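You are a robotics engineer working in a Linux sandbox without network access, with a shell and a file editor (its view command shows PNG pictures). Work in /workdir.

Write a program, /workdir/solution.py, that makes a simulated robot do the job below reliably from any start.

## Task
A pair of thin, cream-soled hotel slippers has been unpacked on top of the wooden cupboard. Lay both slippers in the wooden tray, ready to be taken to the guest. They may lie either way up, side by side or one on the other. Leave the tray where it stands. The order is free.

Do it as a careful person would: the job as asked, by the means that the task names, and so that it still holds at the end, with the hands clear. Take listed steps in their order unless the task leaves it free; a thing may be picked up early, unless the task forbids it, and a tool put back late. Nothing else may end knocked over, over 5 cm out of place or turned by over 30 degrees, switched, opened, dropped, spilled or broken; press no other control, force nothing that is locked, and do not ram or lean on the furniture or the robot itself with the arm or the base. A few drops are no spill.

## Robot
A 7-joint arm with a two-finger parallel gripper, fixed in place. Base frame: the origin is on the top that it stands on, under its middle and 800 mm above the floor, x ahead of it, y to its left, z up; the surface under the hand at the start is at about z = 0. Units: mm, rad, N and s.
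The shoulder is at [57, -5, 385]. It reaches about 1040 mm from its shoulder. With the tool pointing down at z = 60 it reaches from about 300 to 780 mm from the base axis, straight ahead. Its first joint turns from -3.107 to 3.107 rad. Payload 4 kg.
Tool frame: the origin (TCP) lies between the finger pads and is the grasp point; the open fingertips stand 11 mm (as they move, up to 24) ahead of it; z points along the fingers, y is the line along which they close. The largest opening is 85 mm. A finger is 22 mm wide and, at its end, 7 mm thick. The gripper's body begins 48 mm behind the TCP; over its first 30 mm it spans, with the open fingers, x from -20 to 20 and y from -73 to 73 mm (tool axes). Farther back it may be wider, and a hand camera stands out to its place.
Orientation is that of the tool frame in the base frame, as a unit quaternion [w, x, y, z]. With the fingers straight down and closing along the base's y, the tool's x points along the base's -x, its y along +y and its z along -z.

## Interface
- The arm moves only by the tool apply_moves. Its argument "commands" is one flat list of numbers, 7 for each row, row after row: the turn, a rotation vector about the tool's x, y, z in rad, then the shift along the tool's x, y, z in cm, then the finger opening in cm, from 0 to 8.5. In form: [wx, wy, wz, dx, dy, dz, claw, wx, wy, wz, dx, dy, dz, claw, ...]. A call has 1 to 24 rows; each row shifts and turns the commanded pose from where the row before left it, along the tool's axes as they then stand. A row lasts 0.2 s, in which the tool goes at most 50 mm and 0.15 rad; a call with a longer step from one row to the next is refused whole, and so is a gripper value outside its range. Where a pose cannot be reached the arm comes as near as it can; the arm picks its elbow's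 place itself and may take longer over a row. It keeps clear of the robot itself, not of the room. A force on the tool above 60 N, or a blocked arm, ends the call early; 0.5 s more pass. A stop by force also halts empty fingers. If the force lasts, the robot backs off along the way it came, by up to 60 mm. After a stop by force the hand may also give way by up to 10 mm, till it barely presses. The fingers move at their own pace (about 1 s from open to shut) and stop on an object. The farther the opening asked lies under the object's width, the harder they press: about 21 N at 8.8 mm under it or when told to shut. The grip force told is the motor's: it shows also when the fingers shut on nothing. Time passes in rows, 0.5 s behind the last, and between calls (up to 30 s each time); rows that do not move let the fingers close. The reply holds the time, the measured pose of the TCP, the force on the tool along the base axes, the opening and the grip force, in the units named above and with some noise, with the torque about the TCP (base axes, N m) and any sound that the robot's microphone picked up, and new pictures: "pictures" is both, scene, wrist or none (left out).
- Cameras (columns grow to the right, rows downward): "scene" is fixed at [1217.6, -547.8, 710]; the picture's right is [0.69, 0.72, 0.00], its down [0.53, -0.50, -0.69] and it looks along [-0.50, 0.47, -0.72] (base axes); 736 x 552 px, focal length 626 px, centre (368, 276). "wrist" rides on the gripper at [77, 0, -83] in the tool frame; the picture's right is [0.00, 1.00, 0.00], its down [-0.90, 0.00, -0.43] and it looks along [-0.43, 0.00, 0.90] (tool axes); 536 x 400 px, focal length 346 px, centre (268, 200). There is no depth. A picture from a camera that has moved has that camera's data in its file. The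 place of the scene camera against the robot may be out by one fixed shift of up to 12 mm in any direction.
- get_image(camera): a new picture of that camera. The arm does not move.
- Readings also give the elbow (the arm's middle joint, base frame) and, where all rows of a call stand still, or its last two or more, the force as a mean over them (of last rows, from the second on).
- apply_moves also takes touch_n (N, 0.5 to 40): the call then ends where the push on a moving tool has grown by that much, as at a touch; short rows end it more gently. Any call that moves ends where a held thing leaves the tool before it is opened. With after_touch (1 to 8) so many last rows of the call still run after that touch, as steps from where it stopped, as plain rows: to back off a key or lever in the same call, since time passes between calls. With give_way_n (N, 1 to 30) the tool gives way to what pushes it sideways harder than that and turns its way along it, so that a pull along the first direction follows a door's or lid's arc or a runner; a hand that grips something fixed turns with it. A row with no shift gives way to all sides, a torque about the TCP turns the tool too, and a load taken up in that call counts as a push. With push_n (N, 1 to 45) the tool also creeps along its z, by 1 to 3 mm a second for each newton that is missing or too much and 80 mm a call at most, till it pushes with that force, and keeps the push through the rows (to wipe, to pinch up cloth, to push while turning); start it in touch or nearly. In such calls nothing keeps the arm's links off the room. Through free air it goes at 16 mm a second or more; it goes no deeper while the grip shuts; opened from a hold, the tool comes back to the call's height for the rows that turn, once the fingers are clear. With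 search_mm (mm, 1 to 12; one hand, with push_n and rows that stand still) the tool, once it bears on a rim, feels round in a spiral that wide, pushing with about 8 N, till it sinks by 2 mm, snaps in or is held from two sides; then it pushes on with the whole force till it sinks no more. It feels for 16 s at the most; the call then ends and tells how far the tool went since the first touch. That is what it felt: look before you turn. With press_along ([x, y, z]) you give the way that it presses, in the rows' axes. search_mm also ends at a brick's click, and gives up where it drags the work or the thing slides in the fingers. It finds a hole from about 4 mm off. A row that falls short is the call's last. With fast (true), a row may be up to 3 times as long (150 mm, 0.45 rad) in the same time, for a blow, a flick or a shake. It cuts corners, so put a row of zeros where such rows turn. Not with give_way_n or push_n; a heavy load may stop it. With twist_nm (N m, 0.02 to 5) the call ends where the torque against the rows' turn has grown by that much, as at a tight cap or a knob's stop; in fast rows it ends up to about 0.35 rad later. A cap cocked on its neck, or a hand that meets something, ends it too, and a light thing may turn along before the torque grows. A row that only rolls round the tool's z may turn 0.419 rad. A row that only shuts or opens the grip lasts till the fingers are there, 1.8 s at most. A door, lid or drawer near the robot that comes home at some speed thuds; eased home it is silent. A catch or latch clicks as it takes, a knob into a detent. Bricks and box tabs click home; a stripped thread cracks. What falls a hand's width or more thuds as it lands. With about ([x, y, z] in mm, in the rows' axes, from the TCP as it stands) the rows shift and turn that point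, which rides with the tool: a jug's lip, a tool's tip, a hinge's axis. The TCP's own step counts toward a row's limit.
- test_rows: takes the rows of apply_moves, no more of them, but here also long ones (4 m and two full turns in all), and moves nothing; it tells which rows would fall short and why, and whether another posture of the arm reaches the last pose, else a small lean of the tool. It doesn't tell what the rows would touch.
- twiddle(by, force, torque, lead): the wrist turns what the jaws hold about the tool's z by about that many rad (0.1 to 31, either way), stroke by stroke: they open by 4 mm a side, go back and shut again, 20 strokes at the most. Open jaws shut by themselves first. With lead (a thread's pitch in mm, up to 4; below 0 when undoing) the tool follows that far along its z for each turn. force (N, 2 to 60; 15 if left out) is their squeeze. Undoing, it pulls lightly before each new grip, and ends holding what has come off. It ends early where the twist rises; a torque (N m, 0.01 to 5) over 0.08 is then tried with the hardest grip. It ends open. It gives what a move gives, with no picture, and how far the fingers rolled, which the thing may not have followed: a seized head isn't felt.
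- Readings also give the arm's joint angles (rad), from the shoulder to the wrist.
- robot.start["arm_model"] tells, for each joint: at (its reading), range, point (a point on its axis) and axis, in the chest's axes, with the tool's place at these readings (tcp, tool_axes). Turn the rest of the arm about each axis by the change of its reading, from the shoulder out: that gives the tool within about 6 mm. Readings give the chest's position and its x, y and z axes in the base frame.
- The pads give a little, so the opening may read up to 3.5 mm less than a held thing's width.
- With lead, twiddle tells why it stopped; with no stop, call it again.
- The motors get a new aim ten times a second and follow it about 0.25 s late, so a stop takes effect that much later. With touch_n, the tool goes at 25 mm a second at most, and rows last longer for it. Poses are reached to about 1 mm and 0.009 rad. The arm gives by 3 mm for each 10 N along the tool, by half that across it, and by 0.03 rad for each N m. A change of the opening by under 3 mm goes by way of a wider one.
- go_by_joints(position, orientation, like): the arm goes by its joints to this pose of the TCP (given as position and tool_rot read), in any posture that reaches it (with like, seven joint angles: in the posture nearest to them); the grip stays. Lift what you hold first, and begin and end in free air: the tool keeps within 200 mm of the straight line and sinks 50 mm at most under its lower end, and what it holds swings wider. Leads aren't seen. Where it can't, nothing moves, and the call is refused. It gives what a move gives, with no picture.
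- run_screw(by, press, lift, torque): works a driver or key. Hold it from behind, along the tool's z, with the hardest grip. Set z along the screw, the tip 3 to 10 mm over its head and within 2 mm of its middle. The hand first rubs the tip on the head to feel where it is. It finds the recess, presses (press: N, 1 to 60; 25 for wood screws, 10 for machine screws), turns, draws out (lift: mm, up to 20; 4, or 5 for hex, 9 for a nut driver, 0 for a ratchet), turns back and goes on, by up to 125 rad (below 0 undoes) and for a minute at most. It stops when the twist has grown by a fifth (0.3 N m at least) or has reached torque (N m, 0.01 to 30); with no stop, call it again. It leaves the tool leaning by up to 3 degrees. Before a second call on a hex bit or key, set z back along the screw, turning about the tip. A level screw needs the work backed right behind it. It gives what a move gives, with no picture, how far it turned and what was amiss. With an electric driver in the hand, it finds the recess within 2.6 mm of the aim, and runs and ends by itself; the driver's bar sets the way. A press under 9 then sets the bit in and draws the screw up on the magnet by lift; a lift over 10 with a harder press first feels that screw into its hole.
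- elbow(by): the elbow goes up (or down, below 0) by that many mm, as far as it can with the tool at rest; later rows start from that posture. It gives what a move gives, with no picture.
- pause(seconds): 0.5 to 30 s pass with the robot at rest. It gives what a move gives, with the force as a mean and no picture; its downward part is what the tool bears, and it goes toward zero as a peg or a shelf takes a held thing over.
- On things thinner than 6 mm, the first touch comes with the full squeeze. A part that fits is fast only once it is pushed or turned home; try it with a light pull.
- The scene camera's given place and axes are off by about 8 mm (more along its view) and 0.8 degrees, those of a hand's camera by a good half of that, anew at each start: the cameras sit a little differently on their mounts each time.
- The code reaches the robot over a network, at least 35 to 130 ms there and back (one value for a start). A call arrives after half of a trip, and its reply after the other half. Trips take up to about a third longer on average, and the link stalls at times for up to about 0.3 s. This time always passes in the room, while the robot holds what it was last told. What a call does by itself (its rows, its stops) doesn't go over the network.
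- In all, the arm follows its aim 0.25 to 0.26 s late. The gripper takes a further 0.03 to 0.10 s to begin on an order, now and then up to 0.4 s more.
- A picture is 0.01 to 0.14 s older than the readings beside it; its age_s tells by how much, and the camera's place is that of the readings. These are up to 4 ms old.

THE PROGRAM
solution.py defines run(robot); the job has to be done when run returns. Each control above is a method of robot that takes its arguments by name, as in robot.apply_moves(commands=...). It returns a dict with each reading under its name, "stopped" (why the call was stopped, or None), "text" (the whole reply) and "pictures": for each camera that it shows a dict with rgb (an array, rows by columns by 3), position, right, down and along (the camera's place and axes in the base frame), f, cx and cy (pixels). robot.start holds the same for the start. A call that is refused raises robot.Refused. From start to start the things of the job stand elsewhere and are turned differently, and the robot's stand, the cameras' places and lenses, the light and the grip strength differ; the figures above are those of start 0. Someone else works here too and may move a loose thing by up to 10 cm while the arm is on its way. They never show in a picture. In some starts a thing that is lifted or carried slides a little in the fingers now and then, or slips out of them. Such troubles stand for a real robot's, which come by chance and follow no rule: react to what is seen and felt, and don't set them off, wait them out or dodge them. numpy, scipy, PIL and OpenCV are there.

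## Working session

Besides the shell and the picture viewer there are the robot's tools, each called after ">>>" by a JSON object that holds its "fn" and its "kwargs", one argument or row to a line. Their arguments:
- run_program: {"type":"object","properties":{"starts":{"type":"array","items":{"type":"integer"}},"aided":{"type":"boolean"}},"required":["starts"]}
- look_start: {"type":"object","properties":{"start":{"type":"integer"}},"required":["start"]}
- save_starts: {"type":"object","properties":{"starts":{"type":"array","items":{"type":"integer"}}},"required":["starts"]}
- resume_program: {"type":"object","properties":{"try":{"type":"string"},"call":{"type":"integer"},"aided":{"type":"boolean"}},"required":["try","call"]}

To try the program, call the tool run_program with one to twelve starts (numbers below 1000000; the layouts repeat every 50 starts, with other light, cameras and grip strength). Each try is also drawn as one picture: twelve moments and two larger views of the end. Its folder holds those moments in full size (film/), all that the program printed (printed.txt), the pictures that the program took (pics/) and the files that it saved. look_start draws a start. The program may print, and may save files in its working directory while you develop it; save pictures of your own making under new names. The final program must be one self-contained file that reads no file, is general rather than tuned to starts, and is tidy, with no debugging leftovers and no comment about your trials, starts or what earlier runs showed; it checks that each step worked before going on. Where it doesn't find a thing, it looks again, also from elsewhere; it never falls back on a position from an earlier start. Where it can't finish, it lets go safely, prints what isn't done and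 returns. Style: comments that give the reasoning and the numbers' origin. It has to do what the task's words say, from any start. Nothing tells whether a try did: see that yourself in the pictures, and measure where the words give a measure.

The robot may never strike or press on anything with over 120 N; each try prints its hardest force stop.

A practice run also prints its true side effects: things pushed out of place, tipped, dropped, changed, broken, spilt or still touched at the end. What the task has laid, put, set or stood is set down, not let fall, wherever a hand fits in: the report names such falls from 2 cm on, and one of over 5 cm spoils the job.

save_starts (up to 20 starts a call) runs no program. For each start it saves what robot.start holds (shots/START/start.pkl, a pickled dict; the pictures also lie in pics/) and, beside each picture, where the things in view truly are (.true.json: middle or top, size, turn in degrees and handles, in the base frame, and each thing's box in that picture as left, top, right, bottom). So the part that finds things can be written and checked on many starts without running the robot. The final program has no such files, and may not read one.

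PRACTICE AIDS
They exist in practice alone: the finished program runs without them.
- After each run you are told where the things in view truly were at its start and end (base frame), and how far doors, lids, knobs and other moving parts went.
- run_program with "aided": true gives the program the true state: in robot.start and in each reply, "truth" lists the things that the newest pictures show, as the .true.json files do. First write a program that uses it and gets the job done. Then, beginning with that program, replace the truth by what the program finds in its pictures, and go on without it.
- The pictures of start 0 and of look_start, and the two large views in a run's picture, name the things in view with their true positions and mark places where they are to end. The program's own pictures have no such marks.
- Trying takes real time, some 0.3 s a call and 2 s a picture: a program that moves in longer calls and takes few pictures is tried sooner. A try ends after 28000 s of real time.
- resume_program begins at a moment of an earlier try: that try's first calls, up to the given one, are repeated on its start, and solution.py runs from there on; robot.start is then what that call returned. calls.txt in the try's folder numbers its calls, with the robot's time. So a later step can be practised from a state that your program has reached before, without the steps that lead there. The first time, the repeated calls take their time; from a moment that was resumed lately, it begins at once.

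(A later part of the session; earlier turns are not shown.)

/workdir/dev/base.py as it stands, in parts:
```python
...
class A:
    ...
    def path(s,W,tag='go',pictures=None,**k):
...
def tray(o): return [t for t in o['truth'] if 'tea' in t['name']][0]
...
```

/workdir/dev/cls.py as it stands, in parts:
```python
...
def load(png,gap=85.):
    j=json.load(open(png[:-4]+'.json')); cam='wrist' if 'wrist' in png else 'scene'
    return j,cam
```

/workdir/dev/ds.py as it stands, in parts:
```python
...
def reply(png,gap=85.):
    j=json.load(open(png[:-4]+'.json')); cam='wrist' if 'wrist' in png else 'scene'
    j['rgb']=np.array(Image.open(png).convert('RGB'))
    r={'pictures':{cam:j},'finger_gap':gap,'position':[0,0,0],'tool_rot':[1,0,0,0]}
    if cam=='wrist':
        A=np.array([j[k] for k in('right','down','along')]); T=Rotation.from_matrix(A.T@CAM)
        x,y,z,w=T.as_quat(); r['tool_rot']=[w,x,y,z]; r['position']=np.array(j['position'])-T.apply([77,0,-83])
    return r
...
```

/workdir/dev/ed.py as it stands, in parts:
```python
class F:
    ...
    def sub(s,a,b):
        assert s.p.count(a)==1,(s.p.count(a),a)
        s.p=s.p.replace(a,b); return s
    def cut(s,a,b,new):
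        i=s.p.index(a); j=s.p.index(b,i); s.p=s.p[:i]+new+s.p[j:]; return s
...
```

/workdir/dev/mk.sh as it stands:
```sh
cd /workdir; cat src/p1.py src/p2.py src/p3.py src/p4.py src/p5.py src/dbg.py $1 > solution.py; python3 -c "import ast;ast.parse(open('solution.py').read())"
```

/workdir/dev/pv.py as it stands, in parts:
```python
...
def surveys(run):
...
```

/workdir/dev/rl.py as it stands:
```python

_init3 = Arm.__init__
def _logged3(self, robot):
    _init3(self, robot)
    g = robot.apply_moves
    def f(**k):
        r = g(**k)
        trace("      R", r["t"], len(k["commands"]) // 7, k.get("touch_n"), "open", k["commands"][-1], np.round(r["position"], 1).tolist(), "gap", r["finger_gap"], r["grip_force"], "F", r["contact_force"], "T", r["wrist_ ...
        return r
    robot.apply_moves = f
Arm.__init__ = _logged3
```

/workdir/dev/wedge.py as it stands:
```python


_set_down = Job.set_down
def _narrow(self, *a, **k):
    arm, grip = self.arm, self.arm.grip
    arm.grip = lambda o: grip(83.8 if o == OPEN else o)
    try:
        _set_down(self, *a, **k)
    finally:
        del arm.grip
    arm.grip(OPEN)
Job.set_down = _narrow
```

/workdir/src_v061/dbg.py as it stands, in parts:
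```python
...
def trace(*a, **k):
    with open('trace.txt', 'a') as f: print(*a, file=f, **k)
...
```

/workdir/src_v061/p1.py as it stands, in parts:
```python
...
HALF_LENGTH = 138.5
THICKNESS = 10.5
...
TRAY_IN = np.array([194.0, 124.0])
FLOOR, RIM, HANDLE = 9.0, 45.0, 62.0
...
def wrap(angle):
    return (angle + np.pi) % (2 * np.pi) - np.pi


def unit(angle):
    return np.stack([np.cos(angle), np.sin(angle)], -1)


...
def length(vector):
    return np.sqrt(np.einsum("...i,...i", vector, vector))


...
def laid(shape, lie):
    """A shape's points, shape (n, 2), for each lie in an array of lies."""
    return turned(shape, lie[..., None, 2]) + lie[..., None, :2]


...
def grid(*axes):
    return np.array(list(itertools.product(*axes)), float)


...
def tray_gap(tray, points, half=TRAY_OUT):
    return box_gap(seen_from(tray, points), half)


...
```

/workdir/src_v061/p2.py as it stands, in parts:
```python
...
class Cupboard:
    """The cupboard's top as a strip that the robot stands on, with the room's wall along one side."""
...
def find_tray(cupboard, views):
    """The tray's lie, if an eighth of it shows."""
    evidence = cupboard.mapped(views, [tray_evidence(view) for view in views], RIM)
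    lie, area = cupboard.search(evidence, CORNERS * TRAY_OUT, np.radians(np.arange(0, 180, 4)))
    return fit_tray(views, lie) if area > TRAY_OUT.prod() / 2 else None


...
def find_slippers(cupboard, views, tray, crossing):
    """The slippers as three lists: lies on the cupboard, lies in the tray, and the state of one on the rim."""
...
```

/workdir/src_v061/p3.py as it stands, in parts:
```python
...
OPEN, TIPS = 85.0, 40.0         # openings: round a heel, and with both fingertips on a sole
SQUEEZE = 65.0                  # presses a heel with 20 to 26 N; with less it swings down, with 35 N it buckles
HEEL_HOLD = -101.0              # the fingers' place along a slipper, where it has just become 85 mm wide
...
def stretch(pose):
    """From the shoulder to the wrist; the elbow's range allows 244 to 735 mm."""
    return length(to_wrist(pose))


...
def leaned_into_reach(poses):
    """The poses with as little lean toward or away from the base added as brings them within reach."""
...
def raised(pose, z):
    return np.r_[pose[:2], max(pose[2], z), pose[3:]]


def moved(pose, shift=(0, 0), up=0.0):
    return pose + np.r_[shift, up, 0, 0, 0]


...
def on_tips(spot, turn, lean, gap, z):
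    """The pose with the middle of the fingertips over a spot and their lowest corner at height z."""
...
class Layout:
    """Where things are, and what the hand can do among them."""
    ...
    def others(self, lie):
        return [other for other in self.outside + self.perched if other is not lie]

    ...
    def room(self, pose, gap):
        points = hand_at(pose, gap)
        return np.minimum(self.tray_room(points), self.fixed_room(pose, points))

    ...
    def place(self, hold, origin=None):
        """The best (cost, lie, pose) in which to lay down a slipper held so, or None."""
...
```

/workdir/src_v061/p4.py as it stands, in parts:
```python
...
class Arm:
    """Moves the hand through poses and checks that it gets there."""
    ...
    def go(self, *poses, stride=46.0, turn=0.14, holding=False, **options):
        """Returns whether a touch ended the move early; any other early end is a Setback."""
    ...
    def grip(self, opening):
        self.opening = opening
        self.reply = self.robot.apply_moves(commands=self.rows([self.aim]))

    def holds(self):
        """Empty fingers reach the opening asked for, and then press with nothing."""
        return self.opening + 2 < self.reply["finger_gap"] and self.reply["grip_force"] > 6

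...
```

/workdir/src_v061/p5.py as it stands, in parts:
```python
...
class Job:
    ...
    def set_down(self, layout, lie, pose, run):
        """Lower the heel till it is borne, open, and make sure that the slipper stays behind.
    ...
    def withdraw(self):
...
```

```bash
cd /workdir && cut -c1-200 runs/064_start359/trace.txt | head -100
```

```text
      R 0.8 1 None open 8.5 [337.9, -306.0, 325.8] gap 85.2 0.1 F [0.2, 0.1, 0.5] T [0.01, 0.02, 0.03] 
      R 5.5 16 None open 8.5 [399.7, -121.0, 340.8] gap 85.2 0.0 F [-0.2, 0.4, 0.7] T [0.02, 0.03, -0.01] 
      R 8.2 10 None open 8.5 [440.0, -2.6, 351.0] gap 85.2 0.0 F [-0.2, 0.2, -0.1] T [0.03, -0.01, -0.01] 
      R 9.2 2 None open 8.5 [440.0, -2.7, 351.1] gap 85.2 0.1 F [-0.4, -0.5, 0.6] T [0.0, 0.01, 0.01] 
      R 11.6 9 None open 8.5 [675.9, 22.6, 424.4] gap 85.2 0.0 F [-0.3, 0.0, -0.1] T [-0.01, 0.01, 0.0] 
      R 12.6 2 None open 8.5 [675.6, 22.2, 425.2] gap 85.2 0.0 F [-0.4, -0.5, 0.0] T [0.0, -0.03, 0.02] 
t 13 q [-0.2  0.7 -0.6  0.9  0.4  1.5 -0.2] tray (643 37 87) out (366 115 -177) (353 -34 9) in
pick_and_lay [352.8 -33.5   8.5] [255.8 -48.   13.2   8.5 -14.8  -2.2]
      R 24.1 16 None open 8.5 [233.0, -53.9, 100.2] gap 85.2 0.1 F [0.2, -0.1, 0.4] T [-0.02, 0.0, 0.02] 
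   tray change [-0.2 -0.1 -0.1] free
   close [-0.2  4. ] z 10 sole 20/20
      R 25.8 1 None open 8.5 [234.9, -46.2, 101.5] gap 85.2 0.0 F [-0.2, 0.1, 0.2] T [-0.03, 0.02, -0.01] 
      R 29.3 2 6 open 8.5 [235.8, -45.7, 29.8] gap 85.2 0.0 F [-0.9, -0.3, -0.4] T [-0.02, 0.02, 0.0] 
      R 30.3 2 None open 8.5 [234.1, -46.9, 27.5] gap 85.2 0.0 F [0.1, 0.7, -0.4] T [0.01, 0.02, -0.01] 
      R 32.3 8 4 open 8.5 [233.5, -46.8, 13.2] gap 85.2 0.4 F [-0.4, 0.5, 0.3] T [0.07, -0.01, 0.01] stopped in row 7: the force on the tool changed by
   down [-0.3  0.5 -0. ] [-0.4, 0.5, 0.3]
      R 34.1 6 None open 8.5 [253.8, -45.6, 13.4] gap 85.2 0.6 F [-3.2, 1.2, 1.9] T [0.05, 0.03, 0.02] 
      R 35.1 1 None open 6.5 [254.0, -45.4, 15.0] gap 80.2 19.3 F [-2.5, 1.0, 9.3] T [0.0, -0.05, 0.03] 
   gap 80.2 19.3 [-2.5, 1.0, 9.3]
      R 36.5 4 None open 6.5 [255.6, -43.9, 34.8] gap 78.1 19.2 F [-2.0, -0.6, 0.3] T [-0.01, 0.04, -0.04] 
      h 78.1 19.2
      R 37.9 4 None open 6.5 [255.0, -44.3, 79.9] gap 78.1 19.1 F [-0.7, 1.1, -0.1] T [0.0, 0.09, 0.04] 
      h 78.1 19.1
      R 39.9 7 None open 6.5 [253.0, -44.4, 180.1] gap 77.8 19.4 F [-0.4, -0.2, -0.5] T [-0.02, 0.03, 0.02] 
      h 77.8 19.4
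      R 58.4 21 2.5 open 6.5 [600.3, -80.7, 177.7] gap 77.8 18.5 F [-0.6, -0.1, 0.3] T [-0.04, 0.0, -0.02] 
      h 77.8 18.5
   tray change [ 0.5 -0.2  0.1] held
      R 60.8 4 None open 6.5 [601.0, -81.4, 121.3] gap 77.8 18.3 F [0.5, -0.4, -0.5] T [-0.04, 0.01, 0.0] 
      h 77.8 18.3
      R 65.2 19 3 open 6.5 [601.4, -82.3, 28.7] gap 78.1 19.1 F [-0.8, 0.3, -0.3] T [0.08, -0.01, -0.02] 
      h 78.1 19.1
   laid [ 0.5 -2.8  6.5] False [-0.8, 0.3, -0.3] 78.1
      R 66.1 1 None open 8.5 [601.5, -82.2, 28.7] gap 85.0 0.1 F [-0.4, 0.1, 0.1] T [-0.01, -0.02, 0.0] 
   open 85.0 0.1
      R 68.3 8 None open 8.5 [596.8, -95.7, 58.1] gap 85.0 0.1 F [0.9, -0.4, -0.4] T [0.04, -0.01, -0.01] 
      R 69.3 1 None open 6.5 [596.8, -95.6, 57.9] gap 77.2 20.1 F [0.1, 0.8, -0.4] T [0.0, 0.03, -0.02] 
   still held 77.2 20.1
      R 71.8 9 3 open 6.5 [601.4, -81.3, 28.4] gap 77.2 21.4 F [-0.5, 0.1, 1.7] T [0.07, -0.01, -0.03] 
      R 72.8 1 None open 8.5 [601.5, -81.4, 28.5] gap 85.2 0.0 F [0.2, 0.2, 0.0] T [0.01, 0.02, -0.03] 
   open 85.2 0.0
      R 75.8 12 None open 8.5 [585.7, -127.6, 57.3] gap 85.2 0.2 F [1.2, 0.1, -0.3] T [-0.03, -0.01, 0.01] 
      R 76.9 1 None open 6.5 [586.0, -126.7, 57.1] gap 78.0 19.1 F [-0.1, -0.5, -0.2] T [0.0, -0.01, 0.03] 
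   still held 78.0 19.1
      R 80.8 16 3 open 6.5 [601.0, -80.3, 28.8] gap 77.7 19.2 F [-0.1, 0.5, 0.1] T [0.08, -0.03, 0.03] 
      R 81.8 1 None open 8.5 [600.4, -81.4, 28.3] gap 85.1 0.1 F [-0.6, 0.0, -0.1] T [-0.03, 0.02, 0.0] 
   open 85.1 0.1
      R 84.8 12 None open 8.5 [585.8, -127.2, 56.7] gap 85.1 0.0 F [0.1, 0.1, 0.0] T [0.02, 0.03, 0.0] 
      R 86.2 1 None open 6.5 [585.9, -127.1, 56.7] gap 65.0 0.0 F [1.4, -0.9, -0.3] T [0.0, -0.01, 0.01] 
      R 87.3 1 None open 8.5 [585.9, -127.1, 56.7] gap 85.0 0.0 F [0.4, -0.2, -0.4] T [-0.02, 0.02, -0.03] 
      R 88.5 3 None open 8.5 [586.1, -128.5, 109.0] gap 85.0 0.1 F [-0.4, 0.1, -1.1] T [0.04, 0.0, 0.02] 
      R 92.3 12 None open 8.5 [677.1, 39.8, 425.1] gap 85.0 0.1 F [0.6, -0.7, 0.1] T [0.01, -0.02, 0.02] 
      R 93.3 2 None open 8.5 [677.1, 39.7, 425.0] gap 85.0 0.0 F [-0.2, 0.2, 0.4] T [0.0, -0.02, -0.01] 
      R 95.8 9 None open 8.5 [437.6, 88.3, 352.4] gap 85.0 0.1 F [0.0, 0.8, 0.9] T [0.0, -0.04, 0.04] 
      R 96.8 2 None open 8.5 [438.1, 88.3, 352.3] gap 85.0 0.1 F [-1.3, 0.7, -1.4] T [0.01, 0.01, -0.02] 
t 97 q [-0.4  0.3 -0.8  1.7  0.3  1.2 -0.3] tray (644 37 87) out (367 116 -176) in (637 21 72)
pick_and_lay [366.6 115.8 183.6] [462.2 121.8  14.4   3.6  27.9   1.7]
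      risk 161 > 0 6 [-0.4  0.3 -0.8  1.7  0.3  1.2 -0.3]
         got [ 0.5  0.2  0.3  1.8 -0.1  1.1  0.1] off 0.02
      R 109.4 8 None open 8.5 [482.5, 125.0, 102.4] gap 85.0 0.0 F [0.4, -0.8, 0.0] T [-0.03, 0.0, 0.02] 
   tray change [ 0.  -0.3  0. ] free
   close [0.  2.4] z 13 sole 26/26
      R 111.2 1 None open 8.5 [484.6, 123.9, 102.3] gap 85.0 0.1 F [-0.5, -0.1, -0.1] T [0.0, 0.01, 0.01] 
      R 114.7 2 6 open 8.5 [486.5, 123.9, 30.1] gap 85.0 0.1 F [-0.5, 0.0, 1.3] T [0.04, 0.0, -0.03] 
      R 115.7 2 None open 8.5 [484.1, 125.3, 29.1] gap 85.0 0.2 F [-0.7, -0.6, 0.4] T [0.0, 0.04, -0.03] 
      R 117.8 8 4 open 8.5 [482.9, 125.0, 14.6] gap 85.0 0.2 F [-0.2, 0.0, 1.2] T [0.03, 0.0, 0.02] stopped in row 8: the force on the tool changed by
   down [-1.3 -0.5  0.2] [-0.2, 0.0, 1.2]
      R 119.5 6 None open 8.5 [462.7, 124.2, 14.7] gap 85.0 0.3 F [0.3, -0.6, 2.9] T [0.0, 0.0, 0.04] 
      R 120.5 1 None open 6.5 [462.4, 124.9, 17.0] gap 78.6 20.5 F [-2.0, 1.2, 8.2] T [-0.1, 0.05, 0.01] 
   gap 78.6 20.5 [-2.0, 1.2, 8.2]
      R 121.9 4 None open 6.5 [462.0, 124.1, 36.2] gap 77.2 18.6 F [0.8, 0.2, 1.2] T [0.01, -0.02, 0.0] 
      h 77.2 18.6
      R 123.3 4 None open 6.5 [461.9, 125.3, 80.0] gap 77.2 18.2 F [0.2, -0.3, -1.1] T [0.01, -0.01, 0.02] 
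      h 77.2 18.2
      R 125.3 7 None open 6.5 [465.2, 125.7, 181.2] gap 77.2 18.0 F [0.5, -0.7, -0.2] T [0.01, -0.02, 0.01] 
      h 77.2 18.0
      R 131.2 24 None open 6.5 [476.3, 109.4, 179.8] gap 77.2 17.5 F [0.3, 0.1, -0.6] T [0.02, -0.02, 0.0] 
      h 77.2 17.5
      R 139.9 10 2.5 open 6.5 [619.7, 159.9, 178.4] gap 77.2 17.9 F [0.0, -0.2, 0.0] T [-0.05, 0.0, -0.02] 
      h 77.2 17.9
   tray change [0.2 0.  0. ] held
      R 142.2 4 None open 6.5 [621.4, 157.5, 120.7] gap 77.2 17.7 F [-0.4, 0.6, -0.5] T [0.0, 0.03, 0.01] 
      h 77.2 17.7
      R 146.6 19 3 open 6.5 [621.1, 159.2, 31.8] gap 78.0 18.3 F [-0.5, 0.3, 2.8] T [-0.12, -0.04, -0.05] 
      h 78.0 18.3
   laid [1.  1.3 8.4] False [-0.5, 0.3, 2.8] 78.0
      R 147.6 1 None open 8.5 [621.1, 158.9, 30.6] gap 85.2 0.1 F [-0.1, 0.4, 0.0] T [-0.02, -0.04, 0.02] 
   open 85.2 0.1
      R 149.8 8 None open 8.5 [620.6, 173.4, 60.4] gap 85.2 0.1 F [-0.4, 0.4, 0.3] T [-0.02, 0.01, 0.01] 
      R 150.9 1 None open 6.5 [620.7, 173.3, 60.4] gap 65.0 0.1 F [-0.5, -0.1, 0.0] T [-0.01, 0.03, 0.01] 
      R 152.1 1 None open 8.5 [620.7, 173.3, 60.4] gap 85.5 0.1 F [0.1, 0.6, -0.4] T [-0.01, 0.0, 0.02] 
      R 153.3 3 None open 8.5 [621.8, 172.4, 110.7] gap 85.5 0.2 F [0.7, 0.5, 0.9] T [0.01, 0.0, 0.05] 
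      R 157.5 14 None open 8.5 [679.0, 36.6, 423.9] gap 85.5 0.0 F [0.5, 0.1, 0.5] T [-0.03, 0.01, 0.0] 
      R 158.5 2 None open 8.5 [679.0, 36.4, 423.8] gap 85.5 0.1 F [1.3, 0.6, 0.9] T [0.02, 0.0, 0.0] 
      R 161.0 9 None open 8.5 [437.4, 86.3, 354.7] gap 85.5 0.1 F [0.4, -0.4, 1.0] T [0.0, 0.02, 0.03] 
      R 162.0 2 None open 8.5 [438.0, 86.0, 354.4] gap 85.5 0.2 F [0.9, -0.5, -0.1] T [0.03, 0.01, 0.03] 
t 162 q [ 0.1  0.3 -0.2  1.7  0.1  1.1 -0.1] tray (644 37 87) out in (613 47 -94) (636 21 71)
      R 166.5 1 None open 8.5 [437.9, 86.0, 354.5] gap 85.5 0.1 F [-0.3, 0.2, 0.1] T [0.01, 0.01, -0.03] 
```

```bash
cd /workdir && cat > solution.py <<'E'
import numpy as np
def run(robot):
    print(robot.start["text"][:700])
    r = robot.get_image(camera="wrist")
E
```

```text
(no output)
```

>>> {"fn": "resume_program", "kwargs": {
  "try": "062_start359",
  "call": 26
}}

```text
start 359: the program ran to its end; ended at 66 s after 1 calls; force stops 0; side effects: slipper grey upper is still touched; picture: runs/065_start359/film.png
truly, at the start (base frame, mm): grey-edged slipper middle [362.0, -28.0, 6.0]; tea tray top [643.0, 39.0, 9.0], turned -93.0 degrees; grey-edged slipper middle [355.0, 119.0, 6.0]
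truly, at the end (base frame, mm): grey-edged slipper middle [641.0, 32.0, 17.0]; tea tray top [643.0, 39.0, 9.0], turned -93.0 degrees; grey-edged slipper middle [355.0, 119.0, 6.0]; wooden tray middle [643.0, 39.0, 31.0], turned -93.0 degrees; top amenity cupboard drawer middle [550.0, 3.0, -170.0], slid to 0.0 (shut 0.0, open 308.0); middle amenity cupboard drawer middle [550.0, 3.0, -406.0], slid to 0.0 (shut 0.0, open 308.0)
truly, parts that move: top amenity cupboard drawer slides from 0 (shut) to 308 (open) mm: 0 at the start, 0 to 0 on the way, 0 at the end; left amenity cupboard door turns from 0 (shut) to 108 (open) degrees: 0 at the start, 0 to 0 on the way, 0 at the end; middle amenity cupboard drawer slides from 0 (shut) to 308 (open) mm: 0 at the start, 0 to 0 on the way, 0 at the end
t: 66.4
position: [601.3, -81.0, 28.0]
tool_rot: [0.075, 0.804, 0.58, -0.104]
contact_force: [0.3, 0.5, 0.6]
wrist_torque: [0.02, -0.01, 0.02]
finger_gap: 77.0
grip_force: 21.1
joint angles: [-0.309, 1.194, -0.571, 1.374, 0.974, 1.004, 0.606]
elbow: [429.7, -126.1, 542.4]
joints allow a turn about the tool's z of: [5.061, -2.618]
chest position: [-0.1, 0.1, 384.7]
chest axes: [[1.0, 0.0, 0.0], [0.0, 1.0, 0.0], [0.0, 0.0, 1.0]]
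```

>>> {"fn": "resume_program", "kwargs": {
  "try": "062_start359",
  "call": 28
}}

```text
start 359: the program ran to its end; ended at 70 s after 1 calls; force stops 0; side effects: slipper grey upper is still touched; picture: runs/066_start359/film.png
truly, at the start (base frame, mm): grey-edged slipper middle [362.0, -28.0, 6.0]; tea tray top [643.0, 39.0, 9.0], turned -93.0 degrees; grey-edged slipper middle [355.0, 119.0, 6.0]
truly, at the end (base frame, mm): grey-edged slipper middle [636.0, 19.0, 30.0]; tea tray top [643.0, 39.0, 9.0], turned -93.0 degrees; grey-edged slipper middle [355.0, 119.0, 6.0]; wooden tray middle [643.0, 39.0, 31.0], turned -93.0 degrees; top amenity cupboard drawer middle [550.0, 3.0, -170.0], slid to 0.0 (shut 0.0, open 308.0)
truly, parts that move: top amenity cupboard drawer slides from 0 (shut) to 308 (open) mm: 0 at the start, 0 to 0 on the way, 0 at the end; middle amenity cupboard drawer slides from 0 (shut) to 308 (open) mm: 0 at the start, 0 to 0 on the way, 0 at the end
t: 69.5
position: [597.2, -94.3, 57.5]
tool_rot: [0.074, 0.804, 0.58, -0.103]
contact_force: [0.2, 0.3, 0.8]
wrist_torque: [0.03, 0.0, 0.03]
finger_gap: 85.2
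grip_force: 0.4
joint angles: [-0.351, 1.141, -0.602, 1.4, 0.965, 1.037, 0.634]
elbow: [417.3, -137.3, 561.9]
joints allow a turn about the tool's z of: [5.061, -2.443]
chest position: [-0.1, 0.1, 384.7]
chest axes: [[1.0, 0.0, 0.0], [0.0, 1.0, 0.0], [0.0, 0.0, 1.0]]
```

>>> {"fn": "resume_program", "kwargs": {
  "try": "062_start359",
  "call": 29
}}

```text
start 359: the program ran to its end; ended at 71 s after 1 calls; force stops 0; side effects: slipper grey upper is still touched; picture: runs/067_start359/film.png
truly, at the start (base frame, mm): grey-edged slipper middle [362.0, -28.0, 6.0]; tea tray top [643.0, 39.0, 9.0], turned -93.0 degrees; grey-edged slipper middle [355.0, 119.0, 6.0]
truly, at the end (base frame, mm): grey-edged slipper middle [636.0, 18.0, 31.0]; tea tray top [643.0, 39.0, 9.0], turned -93.0 degrees; grey-edged slipper middle [355.0, 119.0, 6.0]; wooden tray middle [643.0, 39.0, 31.0], turned -93.0 degrees; top amenity cupboard drawer middle [550.0, 3.0, -170.0], slid to 0.0 (shut 0.0, open 308.0)
truly, parts that move: top amenity cupboard drawer slides from 0 (shut) to 308 (open) mm: 0 at the start, 0 to 0 on the way, 0 at the end; middle amenity cupboard drawer slides from 0 (shut) to 308 (open) mm: 0 at the start, 0 to 0 on the way, 0 at the end
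t: 70.5
position: [597.2, -94.1, 57.5]
tool_rot: [0.074, 0.804, 0.58, -0.103]
contact_force: [0.2, 0.5, 0.8]
mean force: [0.29, 0.03, 0.21]
wrist_torque: [0.03, 0.01, 0.0]
finger_gap: 77.5
grip_force: 20.7
joint angles: [-0.351, 1.141, -0.602, 1.4, 0.965, 1.037, 0.634]
elbow: [416.8, -135.0, 565.6]
joints allow a turn about the tool's z of: [5.061, -2.443]
chest position: [-0.1, 0.1, 384.7]
chest axes: [[1.0, 0.0, 0.0], [0.0, 1.0, 0.0], [0.0, 0.0, 1.0]]
```

>>> {"fn": "resume_program", "kwargs": {
  "try": "062_start359",
  "call": 32
}}

```text
start 359: the program ran to its end; ended at 77 s after 1 calls; force stops 0; side effects: slipper grey upper is still touched; picture: runs/068_start359/film.png
truly, at the start (base frame, mm): grey-edged slipper middle [362.0, -28.0, 6.0]; tea tray top [643.0, 39.0, 9.0], turned -93.0 degrees; grey-edged slipper middle [355.0, 119.0, 6.0]
truly, at the end (base frame, mm): grey-edged slipper middle [625.0, -14.0, 30.0]; tea tray top [643.0, 39.0, 9.0], turned -93.0 degrees; grey-edged slipper middle [355.0, 119.0, 6.0]; wooden tray middle [643.0, 39.0, 31.0], turned -93.0 degrees; top amenity cupboard drawer middle [550.0, 3.0, -170.0], slid to 0.0 (shut 0.0, open 308.0)
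truly, parts that move: top amenity cupboard drawer slides from 0 (shut) to 308 (open) mm: 0 at the start, 0 to 0 on the way, 0 at the end; middle amenity cupboard drawer slides from 0 (shut) to 308 (open) mm: 0 at the start, 0 to 0 on the way, 0 at the end
t: 77.2
position: [585.7, -126.5, 56.7]
tool_rot: [0.075, 0.804, 0.581, -0.103]
contact_force: [0.2, 0.4, 0.7]
wrist_torque: [0.03, 0.0, 0.03]
finger_gap: 85.2
grip_force: 0.4
joint angles: [-0.412, 1.126, -0.59, 1.44, 0.981, 1.004, 0.667]
elbow: [405.3, -158.3, 567.9]
joints allow a turn about the tool's z of: [5.061, -2.443]
chest position: [-0.1, 0.1, 384.7]
chest axes: [[1.0, 0.0, 0.0], [0.0, 1.0, 0.0], [0.0, 0.0, 1.0]]
```

>>> {"fn": "resume_program", "kwargs": {
  "try": "062_start359",
  "call": 33
}}

```text
start 359: the program ran to its end; ended at 78 s after 1 calls; force stops 0; side effects: slipper grey upper is still touched; picture: runs/069_start359/film.png
truly, at the start (base frame, mm): grey-edged slipper middle [362.0, -28.0, 6.0]; tea tray top [643.0, 39.0, 9.0], turned -93.0 degrees; grey-edged slipper middle [355.0, 119.0, 6.0]
truly, at the end (base frame, mm): grey-edged slipper middle [625.0, -13.0, 30.0]; tea tray top [643.0, 39.0, 9.0], turned -93.0 degrees; grey-edged slipper middle [355.0, 119.0, 6.0]; wooden tray middle [643.0, 39.0, 31.0], turned -93.0 degrees; top amenity cupboard drawer middle [550.0, 3.0, -170.0], slid to 0.0 (shut 0.0, open 308.0)
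truly, parts that move: top amenity cupboard drawer slides from 0 (shut) to 308 (open) mm: 0 at the start, 0 to 0 on the way, 0 at the end
t: 78.2
position: [585.9, -126.0, 56.4]
tool_rot: [0.075, 0.804, 0.581, -0.103]
contact_force: [0.2, 0.5, 0.8]
mean force: [0.28, 0.04, 0.21]
wrist_torque: [0.02, 0.01, 0.0]
finger_gap: 77.9
grip_force: 19.5
joint angles: [-0.41, 1.127, -0.59, 1.438, 0.979, 1.004, 0.667]
elbow: [404.8, -155.0, 571.6]
joints allow a turn about the tool's z of: [5.061, -2.443]
chest position: [-0.1, 0.1, 384.7]
chest axes: [[1.0, 0.0, 0.0], [0.0, 1.0, 0.0], [0.0, 0.0, 1.0]]
```

```bash
cd /workdir && grep -l "still held" runs/*/trace.txt | wc -l; ls runs/*/trace.txt | wc -l; grep -c "still held" runs/*/trace.txt | grep -v ":0"; cat > dev/wg.py <<'E'

def run(robot):
    arm = Arm(robot)
    arm.opening = SQUEEZE
    low = arm.aim
    fwd = unit(np.radians(71.5))
    arm.grip(OPEN)
    print("open", arm.reply["finger_gap"], arm.reply["grip_force"])
    way = [moved(low, -2.0 * (i + 1) * fwd, 0) + [0, 0, 0, 0.1 * (-1) ** i, 0, 0] for i in range(7)]
    back = moved(low, -14 * fwd, 2)
    arm.go(*way, back, stride=7, turn=0.06)
    print("wiggled", arm.reply["finger_gap"], arm.reply["grip_force"])
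    arm.go(moved(back, up=28), stride=7)
    arm.grip(SQUEEZE)
    print("held", arm.holds(), arm.reply["finger_gap"])
E
sh dev/mk.sh dev/wg.py
```

```text
6
168
runs/026_start209/trace.txt:4
runs/027_start218/trace.txt:2
runs/027_start234/trace.txt:1
runs/033_start276/trace.txt:1
runs/060_start46/trace.txt:1
runs/064_start359/trace.txt:2
```

>>> {"fn": "resume_program", "kwargs": {
  "try": "062_start359",
  "call": 26
}}

```text
start 359: the program ran to its end; ended at 77 s after 5 calls; force stops 0; side effects: slipper grey upper is still touched; picture: runs/070_start359/film.png
truly, at the start (base frame, mm): grey-edged slipper middle [362.0, -28.0, 6.0]; tea tray top [643.0, 39.0, 9.0], turned -93.0 degrees; grey-edged slipper middle [355.0, 119.0, 6.0]
truly, at the end (base frame, mm): grey-edged slipper middle [637.0, 18.0, 31.0]; tea tray top [643.0, 39.0, 9.0], turned -93.0 degrees; grey-edged slipper middle [355.0, 119.0, 6.0]; wooden tray middle [643.0, 39.0, 31.0], turned -93.0 degrees; top amenity cupboard drawer middle [550.0, 3.0, -170.0], slid to 0.0 (shut 0.0, open 308.0)
truly, parts that move: top amenity cupboard drawer slides from 0 (shut) to 308 (open) mm: 0 at the start, 0 to 0 on the way, 0 at the end; middle amenity cupboard drawer slides from 0 (shut) to 308 (open) mm: 0 at the start, 0 to 0 on the way, 0 at the end
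open 85.0 0.0
wiggled 85.0 0.0
held True 78.4
```

```bash
cd /workdir/dev && python3 - <<'E'
from ed import F
with F('p3') as f:
    f.sub('''    def picks(self, lie, others, spare=0.0):''','''    def backing(self, lie, pose, distance):
        """The pose that much nearer a slipper's heel, or as near to that as there is room for."""
        backs = np.linspace(pose, moved(pose, -distance * unit(lie[2]), 2), distance // 2 + 1)
        free = (self.room(backs, OPEN) > 2) & (stretch(backs) < 730)
        return backs[np.logical_and.accumulate(free[1:]).sum()]

    def stripping(self, lie, pose):
        """Poses that draw a slipper in the tray heel first against an end wall, and the hand 12 mm farther; or None.

        The heel juts out only 26 mm behind the fingers, so it goes square at the wall, with the hand leaning away.
        """
        if tray_gap(self.tray, lie) > 0:
            return None
        square = self.tray[2] + np.pi * (np.cos(lie[2] - self.tray[2]) < 0)
        turns, found = np.full(2, pose[3] + wrap(square - lie[2])), []
        for aside, lean in grid(np.arange(-60, 61, 10), np.radians(np.arange(-28, 1, 7))):
            touch = np.array([HALF_LENGTH + HEEL_HOLD - TRAY_IN[0], aside])
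            spots = laid(touch + [[10, 0], [-12, 0]], np.r_[self.tray[:2], square])
            leans = leaned_into_reach(on_tips(spots, turns, lean * unit(np.full(2, square)), OPEN, FLOOR))[:, 4:]
            # The fingertips pass over the other slipper.
            ends = on_tips(spots, turns, leans, OPEN, FLOOR + THICKNESS + 4)
            way = np.array([raised(pose, ends[0, 2]), *ends])
            swept = np.linspace(way[:-1], way[1:], 8)
            if self.room(swept, OPEN).min() > 2 and stretch(swept).max() < 730:
                found.append((length((ends[0] - pose) * [1, 1, 1, 0, 200, 200]), list(way)))
        return min(found, key=first, default=(0, None))[1]

    def picks(self, lie, others, spare=0.0):''')
with F('p5') as f:
    f.cut('''    def set_down(self, layout, lie, pose, run):''','''        arm = self.arm
        # The shut''','''    def set_down(self, layout, lie, pose):
        """Lower the heel till it is borne, open, and make sure that the slipper stays behind."""
''')
    f.cut('''        for distance in (14, run, run, run):''','''            arm.grip(SQUEEZE)
            if not arm.holds():
                return arm.grip(OPEN)''','''        for attempt in range(5):
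            arm.grip(OPEN)
            trace("   open", arm.reply["finger_gap"], arm.reply["grip_force"])
            # The heel may be wedged between the open fingers. Backing toward its narrow end mostly frees it;
            # if the slipper comes along, the tray's wall strips it off.
            way = (attempt and layout.stripping(lie, low)) or [layout.backing(lie, low, 14 + 20 * attempt)]
            trace("   way", attempt, len(way), way[-1] * [1, 1, 1, 57.3, 57.3, 57.3])
            arm.go(*way, moved(way[-1], up=28), stride=7, turn=0.06)
''')
    f.sub('''            arm.go(back, low, stride=5, touch_n=3)''','''            arm.go(*way[::-1], low, stride=5, turn=0.06, touch_n=3)''')
    f.sub('self.set_down(layout, lie, grasp, run=30)','self.set_down(layout, lie, grasp)')
    f.sub('self.set_down(layout, goal, pose, run=130)','self.set_down(layout, goal, pose)')
E
cd /workdir; grep -n "def set_down" -A34 src/p5.py; cat dev/pv.py | head -50
```

```text
265:    def set_down(self, layout, lie, pose):
266-        """Lower the heel till it is borne, open, and make sure that the slipper stays behind."""
267-        arm = self.arm
268-        # The shut fingertips stand 4 mm farther out than the open ones that the pose is for.
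269-        touched = arm.go(moved(pose, up=6), stride=5, touch_n=3, holding=True)
270-        trace("   laid", arm.measured(arm.aim[3])[:3] - pose[:3], touched, arm.reply["contact_force"], arm.reply["finger_gap"])
271-        if touched and arm.reply["position"][2] > pose[2] + 30:
272-            # The toe has landed and has to slide on a little.
273-            touched = arm.go(moved(pose, up=6), stride=5, touch_n=5, holding=True)
274-            trace("   laid", arm.measured(arm.aim[3])[:3] - pose[:3], touched, arm.reply["contact_force"], arm.reply["finger_gap"])
275-        if touched:
276-            arm.go(moved(arm.aim, up=2))
277-        low = arm.aim
278-        for attempt in range(5):
279-            arm.grip(OPEN)
280-            trace("   open", arm.reply["finger_gap"], arm.reply["grip_force"])
281-            # The heel may be wedged between the open fingers. Backing toward its narrow end mostly frees it;
282-            # if the slipper comes along, the tray's wall strips it off.
283-            way = (attempt and layout.stripping(lie, low)) or [layout.backing(lie, low, 14 + 20 * attempt)]
284-            trace("   way", attempt, len(way), way[-1] * [1, 1, 1, 57.3, 57.3, 57.3])
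285-            arm.go(*way, moved(way[-1], up=28), stride=7, turn=0.06)
286-            arm.grip(SQUEEZE)
287-            if not arm.holds():
288-                return arm.grip(OPEN)
289-            trace("   still held", arm.reply["finger_gap"], arm.reply["grip_force"])
290-            self.look()  # DBG
291-            arm.go(*way[::-1], low, stride=5, turn=0.06, touch_n=3)
292-        arm.grip(OPEN)
293-        raise Stuck("a slipper sticks between the open fingers, and would fall if the hand left")
294-
295-    # ---- sliding
296-
297-    def press(self, pose, force):
298-        """Down onto the sole, then on by what the arm gives under that force (2.3 N a mm).
299-
"""offline perception on the pictures of a run: python3 dev/pv.py RUN [which survey: -1] -> overlays"""
import sys,json,glob,re,time,os
exec(open('src/p1.py').read()+open('src/p2.py').read()+open('src/p3.py').read())
from PIL import Image
np.set_printoptions(precision=0,suppress=True,linewidth=200)
def reply(fn):
    j=json.load(open(fn[:-4]+'.json')); j['rgb']=np.array(Image.open(fn).convert('RGB'))
    r,d,a=[np.array(j[k]) for k in('right','down','along')]
    s,c=0.431,0.902
    R=np.c_[-s*a-c*d,r,c*a-s*d]; q=Rotation.from_matrix(R).as_quat()
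    return {'pictures':{'wrist':j},'position':np.array(j['position'])-R@[77,0,-83],'tool_rot':[q[3],*q[:3]],'finger_gap':85.}
def surveys(run):
    W=sorted(glob.glob(run+'/pics/*_wrist.png'))[1:]
    R=[reply(w) for w in W]
    hi=[r['pictures']['wrist']['position'][2]>400 for r in R]
    groups=[];cur=[]
    for r,h in zip(R,hi):
        if h: cur.append(r)
        elif cur: groups.append(cur);cur=[]
    if cur: groups.append(cur)
    g0=groups[0][:2]
    shift=camera_shift([View(r,'wrist') for r in g0]); white=View(g0[0],'wrist',shift).white
    G=[[View(r,'wrist',shift,white) for r in g] for g in groups]
    ang=heading(G[0][1].eye[:2]); c=Cupboard(G[0][:2],ang)
    return c,G
def draw(views,tray,states):
    ims=[]
    for v in views[:2]:
        im=np.uint8(255*(v.rgb/255)**.7).copy()
        for s,col in states: cv2.polylines(im,[np.int32(v.project(sole_at(SOLE,s))*16)],True,col,1,shift=4)
        ims.append(im)
    return np.hstack(ims)[:,:,::-1]
def dropped(run):
    m=re.search(r'DROPPED.*?(\[\{.*\])',open(run+'/trace.txt').read())
    return [t for t in eval(m.group(1))] if m else []
def true_state(t):
    c=np.array(t['corners']); d=[np.linalg.norm(c[i]-c[(i+1)%4]) for i in range(4)]
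    return np.array(t['centre'])
if __name__=='__main__':
    from multiprocessing import Pool
    def one(run):
        c,G=surveys(run); out=run+'\n'
        txt=open(run+'/trace.txt').read(); k=len(re.findall(r'^t \d+ q',txt.split('DROPPED')[0],re.M))
        views=G[k][:3] if len(G[k])==3 else G[k][:2]; t0=time.time()
        tray=find_tray(c,views); o,i,p=find_slippers(c,views,tray)
        D=[1,1,57.3,1,57.3,57.3]
        out+='  out %s in %s perched %s  %.0fs\n'%([x*D[:3] for x in o],[x*D[:3] for x in i],[x*D for x in p],time.time()-t0)
        for s in p:
            com=sole_at(np.array([[11.,0]]),s)[0]-5*sole_axes(s)[2]
            T=dropped(run); t=min(T,key=lambda t:length(np.array(t['centre'])-com)); C=np.array(t['corners'])
```

```bash
cd /workdir && nproc && cat > dev/tstrip.py <<'E'
import sys,pickle,os
exec(open('dev/pv.py').read().split("if __name__")[0])
def trace(*a): pass
def cases(run):
    fn=run+'/cases.pkl'
    if os.path.exists(fn): return pickle.load(open(fn,'rb'))
    c,G=surveys(run); out=[]
    for views in G:
        views=views[:2]
        if len(views)<2: continue
        tray=find_tray(c,views)
        if tray is None: continue
        out.append((tray,*find_slippers(c,views,tray,None)[:2]))
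    pickle.dump((c.__dict__,out),open(fn,'wb')); return c.__dict__,out
def one(run):
    d,S=cases(run); c=Cupboard.__new__(Cupboard); c.__dict__.update(d); txt=run[5:]; bad=n=0
    for tray,o,i in S:
        L=Layout(c,tray,o,i,[])
        P=sorted((p for lie in o for p in L.picks(lie,L.others(lie))),key=first)
        if not P: continue
        _,hold,pose=P[0]; _,lie,pl=L.place(hold,pose); t0=time.time()
        w=L.stripping(lie,moved(pl,up=6)); n+=1
        if w is None: bad+=1; txt+=' NONE(tray %s lie %s pose %s)'%(tray*[1,1,57.3],lie*[1,1,57.3],pl*[1,1,1,57.3,57.3,57.3])
        else: txt+=' ok(%d mm, turn %d, lean %d)'%(length(w[2][:2]-pl[:2]),np.degrees(w[2][3]-pl[3]),np.degrees(length(w[2][4:]-pl[4:])))
    return txt,bad,n
if __name__=='__main__':
    from multiprocessing import Pool
    runs=[r for p in sys.argv[1:] for r in sorted(glob.glob(f'runs/{p}_start*'))]
    R=Pool(os.cpu_count()).map(one,runs,1)
    for t,_,_ in R: print(t)
    print(sum(r[1] for r in R),'of',sum(r[2] for r in R))
E
OMP_NUM_THREADS=1 timeout 570 python3 dev/tstrip.py 061 062 063
```

```text
2
061_start350 ok(43 mm, turn 0, lean 1) ok(44 mm, turn 7, lean 6)
061_start351 ok(42 mm, turn 0, lean 7) ok(30 mm, turn 0, lean 5) ok(43 mm, turn 0, lean 7)
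061_start352 ok(92 mm, turn -7, lean 2) ok(92 mm, turn 7, lean 3)
061_start353 ok(44 mm, turn 7, lean 0) ok(42 mm, turn 0, lean 7) ok(67 mm, turn 0, lean 0)
061_start358 ok(91 mm, turn 0, lean 0) ok(44 mm, turn 7, lean 3)
061_start365 ok(95 mm, turn -15, lean 5) ok(92 mm, turn -7, lean 1) ok(79 mm, turn 0, lean 0)
061_start366 ok(55 mm, turn 0, lean 0) ok(43 mm, turn 0, lean 0)
061_start379 ok(92 mm, turn -7, lean 0) ok(92 mm, turn -7, lean 0)
061_start386 ok(91 mm, turn 0, lean 0) ok(44 mm, turn 7, lean 0)
061_start390 ok(93 mm, turn 15, lean 6) ok(80 mm, turn -7, lean 0)
061_start396 ok(47 mm, turn -15, lean 3) ok(44 mm, turn -7, lean 0)
061_start397 ok(47 mm, turn -15, lean 7) ok(43 mm, turn 0, lean 0)
062_start354 ok(44 mm, turn 7, lean 0) ok(43 mm, turn -7, lean 3)
062_start355 ok(51 mm, turn -22, lean 0) ok(96 mm, turn 22, lean 21) ok(44 mm, turn 7, lean 0)
062_start356 ok(70 mm, turn -15, lean 7) ok(92 mm, turn -7, lean 0)
062_start357 ok(92 mm, turn 7, lean 1) ok(68 mm, turn -7, lean 3)
062_start359 ok(47 mm, turn 14, lean 3)
062_start360 ok(79 mm, turn 0, lean 2) ok(94 mm, turn -15, lean 7)
062_start361 ok(92 mm, turn -7, lean 0) ok(47 mm, turn 14, lean 5)
062_start362 ok(41 mm, turn 0, lean 8) ok(42 mm, turn 0, lean 7)
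062_start363 ok(42 mm, turn 0, lean 7) ok(42 mm, turn 0, lean 7) ok(42 mm, turn 0, lean 7)
062_start364 ok(47 mm, turn -14, lean 7) ok(44 mm, turn -7, lean 0) ok(44 mm, turn -7, lean 0)
062_start367 ok(92 mm, turn 7, lean 2) ok(47 mm, turn 14, lean 4)
062_start368 ok(43 mm, turn 0, lean 3) ok(44 mm, turn 7, lean 3) ok(44 mm, turn -7, lean 3)
063_start369 ok(42 mm, turn 0, lean 7) ok(42 mm, turn 0, lean 7) ok(41 mm, turn 0, lean 8)
063_start370 ok(42 mm, turn 0, lean 7) ok(42 mm, turn 0, lean 7) ok(42 mm, turn 0, lean 7)
063_start371 ok(47 mm, turn 14, lean 5) ok(43 mm, turn 0, lean 0)
063_start372 ok(44 mm, turn -7, lean 2) ok(44 mm, turn 7, lean 0)
063_start373 ok(92 mm, turn -7, lean 0) ok(47 mm, turn 14, lean 3)
063_start374 ok(43 mm, turn 0, lean 7) ok(42 mm, turn 0, lean 7)
063_start375 ok(92 mm, turn -7, lean 2) ok(95 mm, turn 15, lean 5)
063_start376 ok(41 mm, turn -7, lean 14) ok(67 mm, turn 0, lean 1)
063_start377 ok(82 mm, turn -15, lean 3) ok(92 mm, turn 7, lean 3)
063_start378 ok(79 mm, turn 0, lean 0) ok(43 mm, turn 0, lean 0)
063_start380 ok(47 mm, turn -14, lean 7) ok(43 mm, turn 0, lean 0)
063_start381 ok(44 mm, turn 7, lean 2) ok(43 mm, turn 0, lean 0)
0 of 80
```

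```bash
cd /workdir && python3 - <<'E'
import pickle,numpy as np
d,S=pickle.load(open('runs/062_start359/cases.pkl','rb'))
d={k:(v.tolist() if hasattr(v,'tolist') else v) for k,v in d.items() if k!='map'}
open('dev/wg.py','w').write(open('dev/rl.py').read()+f'''
def run(robot):
    job = Job(robot); c = Cupboard.__new__(Cupboard); c.__dict__.update({{k: np.array(v) for k, v in {d!r}.items()}})
    job.cupboard = c; job.arm.opening = SQUEEZE; job.white=(0,0)
    L = Layout(c, np.array({S[0][0].tolist()}), [], [], [])
    job.set_down(L, np.array([633, 20, np.radians(71.8)]), moved(job.arm.aim, up=-6))
    job.withdraw()
''')
E
sh dev/mk.sh dev/wg.py
```

```text
(no output)
```

>>> {"fn": "resume_program", "kwargs": {
  "try": "062_start359",
  "call": 26
}}

```text
start 359: the program crashed; ended at 116 s after 27 calls; force stops 0; side effects: slipper grey upper is still touched; picture: runs/071_start359/film.png
truly, at the start (base frame, mm): grey-edged slipper middle [362.0, -28.0, 6.0]; tea tray top [643.0, 39.0, 9.0], turned -93.0 degrees; grey-edged slipper middle [355.0, 119.0, 6.0]
truly, at the end (base frame, mm): grey-edged slipper middle [639.0, 34.0, 16.0]; tea tray top [643.0, 39.0, 9.0], turned -93.0 degrees; grey-edged slipper middle [355.0, 119.0, 6.0]; wooden tray middle [643.0, 39.0, 31.0], turned -93.0 degrees; top amenity cupboard drawer middle [550.0, 3.0, -170.0], slid to 0.0 (shut 0.0, open 308.0); middle amenity cupboard drawer middle [550.0, 3.0, -406.0], slid to 0.0 (shut 0.0, open 308.0)
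truly, parts that move: top amenity cupboard drawer slides from 0 (shut) to 308 (open) mm: 0 at the start, 0 to 0 on the way, 0 at the end; middle amenity cupboard drawer slides from 0 (shut) to 308 (open) mm: 0 at the start, 0 to 0 on the way, 0 at the end
Traceback (most recent call last):
  File "solution.py", line 1719, in run
    job.set_down(L, np.array([633, 20, np.radians(71.8)]), moved(job.arm.aim, up=-6))
    ~~~~~~~~~~~~^^^^^^^^^^^^^^^^^^^^^^^^^^^^^^^^^^^^^^^^^^^^^^^^^^^^^^^^^^^^^^^^^^^^^
  File "solution.py", line 1513, in set_down
    raise Stuck("a slipper sticks between the open fingers, and would fall if the hand left")
<run_path>.Stuck: a slipper sticks between the open fingers, and would fall if the hand left
```

```bash
cd /workdir && cut -c1-200 runs/071_start359/trace.txt; cat dev/rl.py dev/wedge.py > /tmp/h.py; sh dev/mk.sh /tmp/h.py
```

```text
      R 67.2 1 3 open 6.5 [601.4, -81.2, 28.5] gap 77.0 21.4 F [0.3, 0.6, 1.0] T [-0.01, -0.02, 0.0] 
      h 77.0 21.4
   laid [ 0.1 -0.2  6.5] False [0.3, 0.6, 1.0] 77.0
      R 68.2 1 None open 8.5 [601.4, -81.2, 28.4] gap 85.4 0.0 F [0.2, -0.1, -0.3] T [-0.01, -0.01, -0.01] 
   open 85.4 0.0
   way 0 1 [596.9 -94.3  30.   71.6  -4.7 -14. ]
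      R 70.3 8 None open 8.5 [597.4, -94.7, 57.5] gap 85.4 0.2 F [0.6, -0.2, 0.7] T [-0.04, 0.0, 0.01] 
      R 71.5 1 None open 6.5 [597.5, -93.5, 57.0] gap 78.0 19.2 F [-0.4, 0.6, -0.2] T [0.0, -0.02, 0.0] 
   still held 78.0 19.2
      R 74.0 9 3 open 6.5 [600.9, -80.3, 27.6] gap 78.0 19.0 F [-0.5, -0.1, 0.0] T [0.03, -0.02, 0.0] 
      R 75.0 1 None open 8.5 [601.5, -80.6, 27.8] gap 85.2 0.1 F [0.3, 0.2, -0.9] T [-0.03, 0.01, -0.01] 
   open 85.2 0.1
   way 1 3 [ 603.8 -126.7   36.6   86.8   -0.7  -14. ]
      R 79.0 16 None open 8.5 [603.9, -126.0, 64.6] gap 85.2 0.0 F [0.5, -0.3, 0.0] T [-0.03, 0.02, -0.01] 
      R 80.2 1 None open 6.5 [604.0, -126.1, 64.5] gap 78.1 18.9 F [0.3, 0.4, 0.5] T [0.03, -0.01, 0.0] 
   still held 78.1 18.9
      R 84.4 18 3 open 6.5 [601.8, -80.7, 28.6] gap 78.1 18.5 F [-0.6, 0.5, 0.1] T [0.02, -0.03, 0.03] 
      R 85.4 1 None open 8.5 [601.8, -80.9, 28.3] gap 84.9 0.0 F [0.1, 0.7, -0.5] T [0.01, -0.02, 0.01] 
   open 84.9 0.0
   way 2 3 [ 603.8 -126.7   36.6   86.8   -0.7  -14. ]
      R 89.4 16 None open 8.5 [603.4, -126.9, 65.4] gap 84.9 0.0 F [-0.2, 0.3, 0.2] T [0.02, -0.02, 0.02] 
      R 90.5 1 None open 6.5 [603.5, -125.8, 65.5] gap 78.4 18.4 F [0.6, -1.1, 0.0] T [0.03, 0.01, 0.0] 
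   still held 78.4 18.4
      R 94.8 18 3 open 6.5 [601.7, -80.3, 27.7] gap 78.4 18.5 F [0.2, 1.1, 0.6] T [0.06, 0.01, 0.01] 
      R 95.6 1 None open 8.5 [601.4, -80.2, 27.8] gap 85.0 0.1 F [0.5, -0.3, 0.3] T [0.0, 0.0, 0.03] 
   open 85.0 0.1
   way 3 3 [ 603.8 -126.7   36.6   86.8   -0.7  -14. ]
      R 99.6 16 None open 8.5 [603.8, -126.8, 65.2] gap 85.0 0.1 F [-0.1, 0.1, 0.4] T [0.0, 0.01, 0.0] 
      R 100.6 1 None open 6.5 [604.1, -126.6, 65.1] gap 78.2 19.3 F [-0.1, -0.2, -0.5] T [0.02, -0.01, -0.01] 
   still held 78.2 19.3
      R 104.9 18 3 open 6.5 [600.9, -79.8, 28.5] gap 78.2 19.0 F [-0.2, -0.3, 0.4] T [0.03, -0.02, -0.01] 
      R 105.8 1 None open 8.5 [601.0, -79.8, 28.4] gap 85.1 0.1 F [0.2, -0.5, -0.5] T [0.03, 0.02, -0.02] 
   open 85.1 0.1
   way 4 3 [ 603.8 -126.7   36.6   86.8   -0.7  -14. ]
      R 109.8 16 None open 8.5 [603.4, -124.9, 65.6] gap 85.1 0.2 F [0.3, -0.4, 0.0] T [-0.01, 0.04, 0.0] 
      R 110.8 1 None open 6.5 [603.4, -124.8, 65.4] gap 77.5 20.6 F [0.6, -0.6, 0.3] T [-0.02, 0.0, -0.02] 
   still held 77.5 20.6
      R 115.1 18 3 open 6.5 [601.0, -80.5, 29.2] gap 77.5 20.7 F [0.8, -0.4, -0.4] T [0.05, -0.05, 0.01] 
      R 116.1 1 None open 8.5 [601.1, -80.4, 29.2] gap 85.1 0.1 F [1.1, -0.3, -0.3] T [0.01, 0.0, 0.03] 
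```

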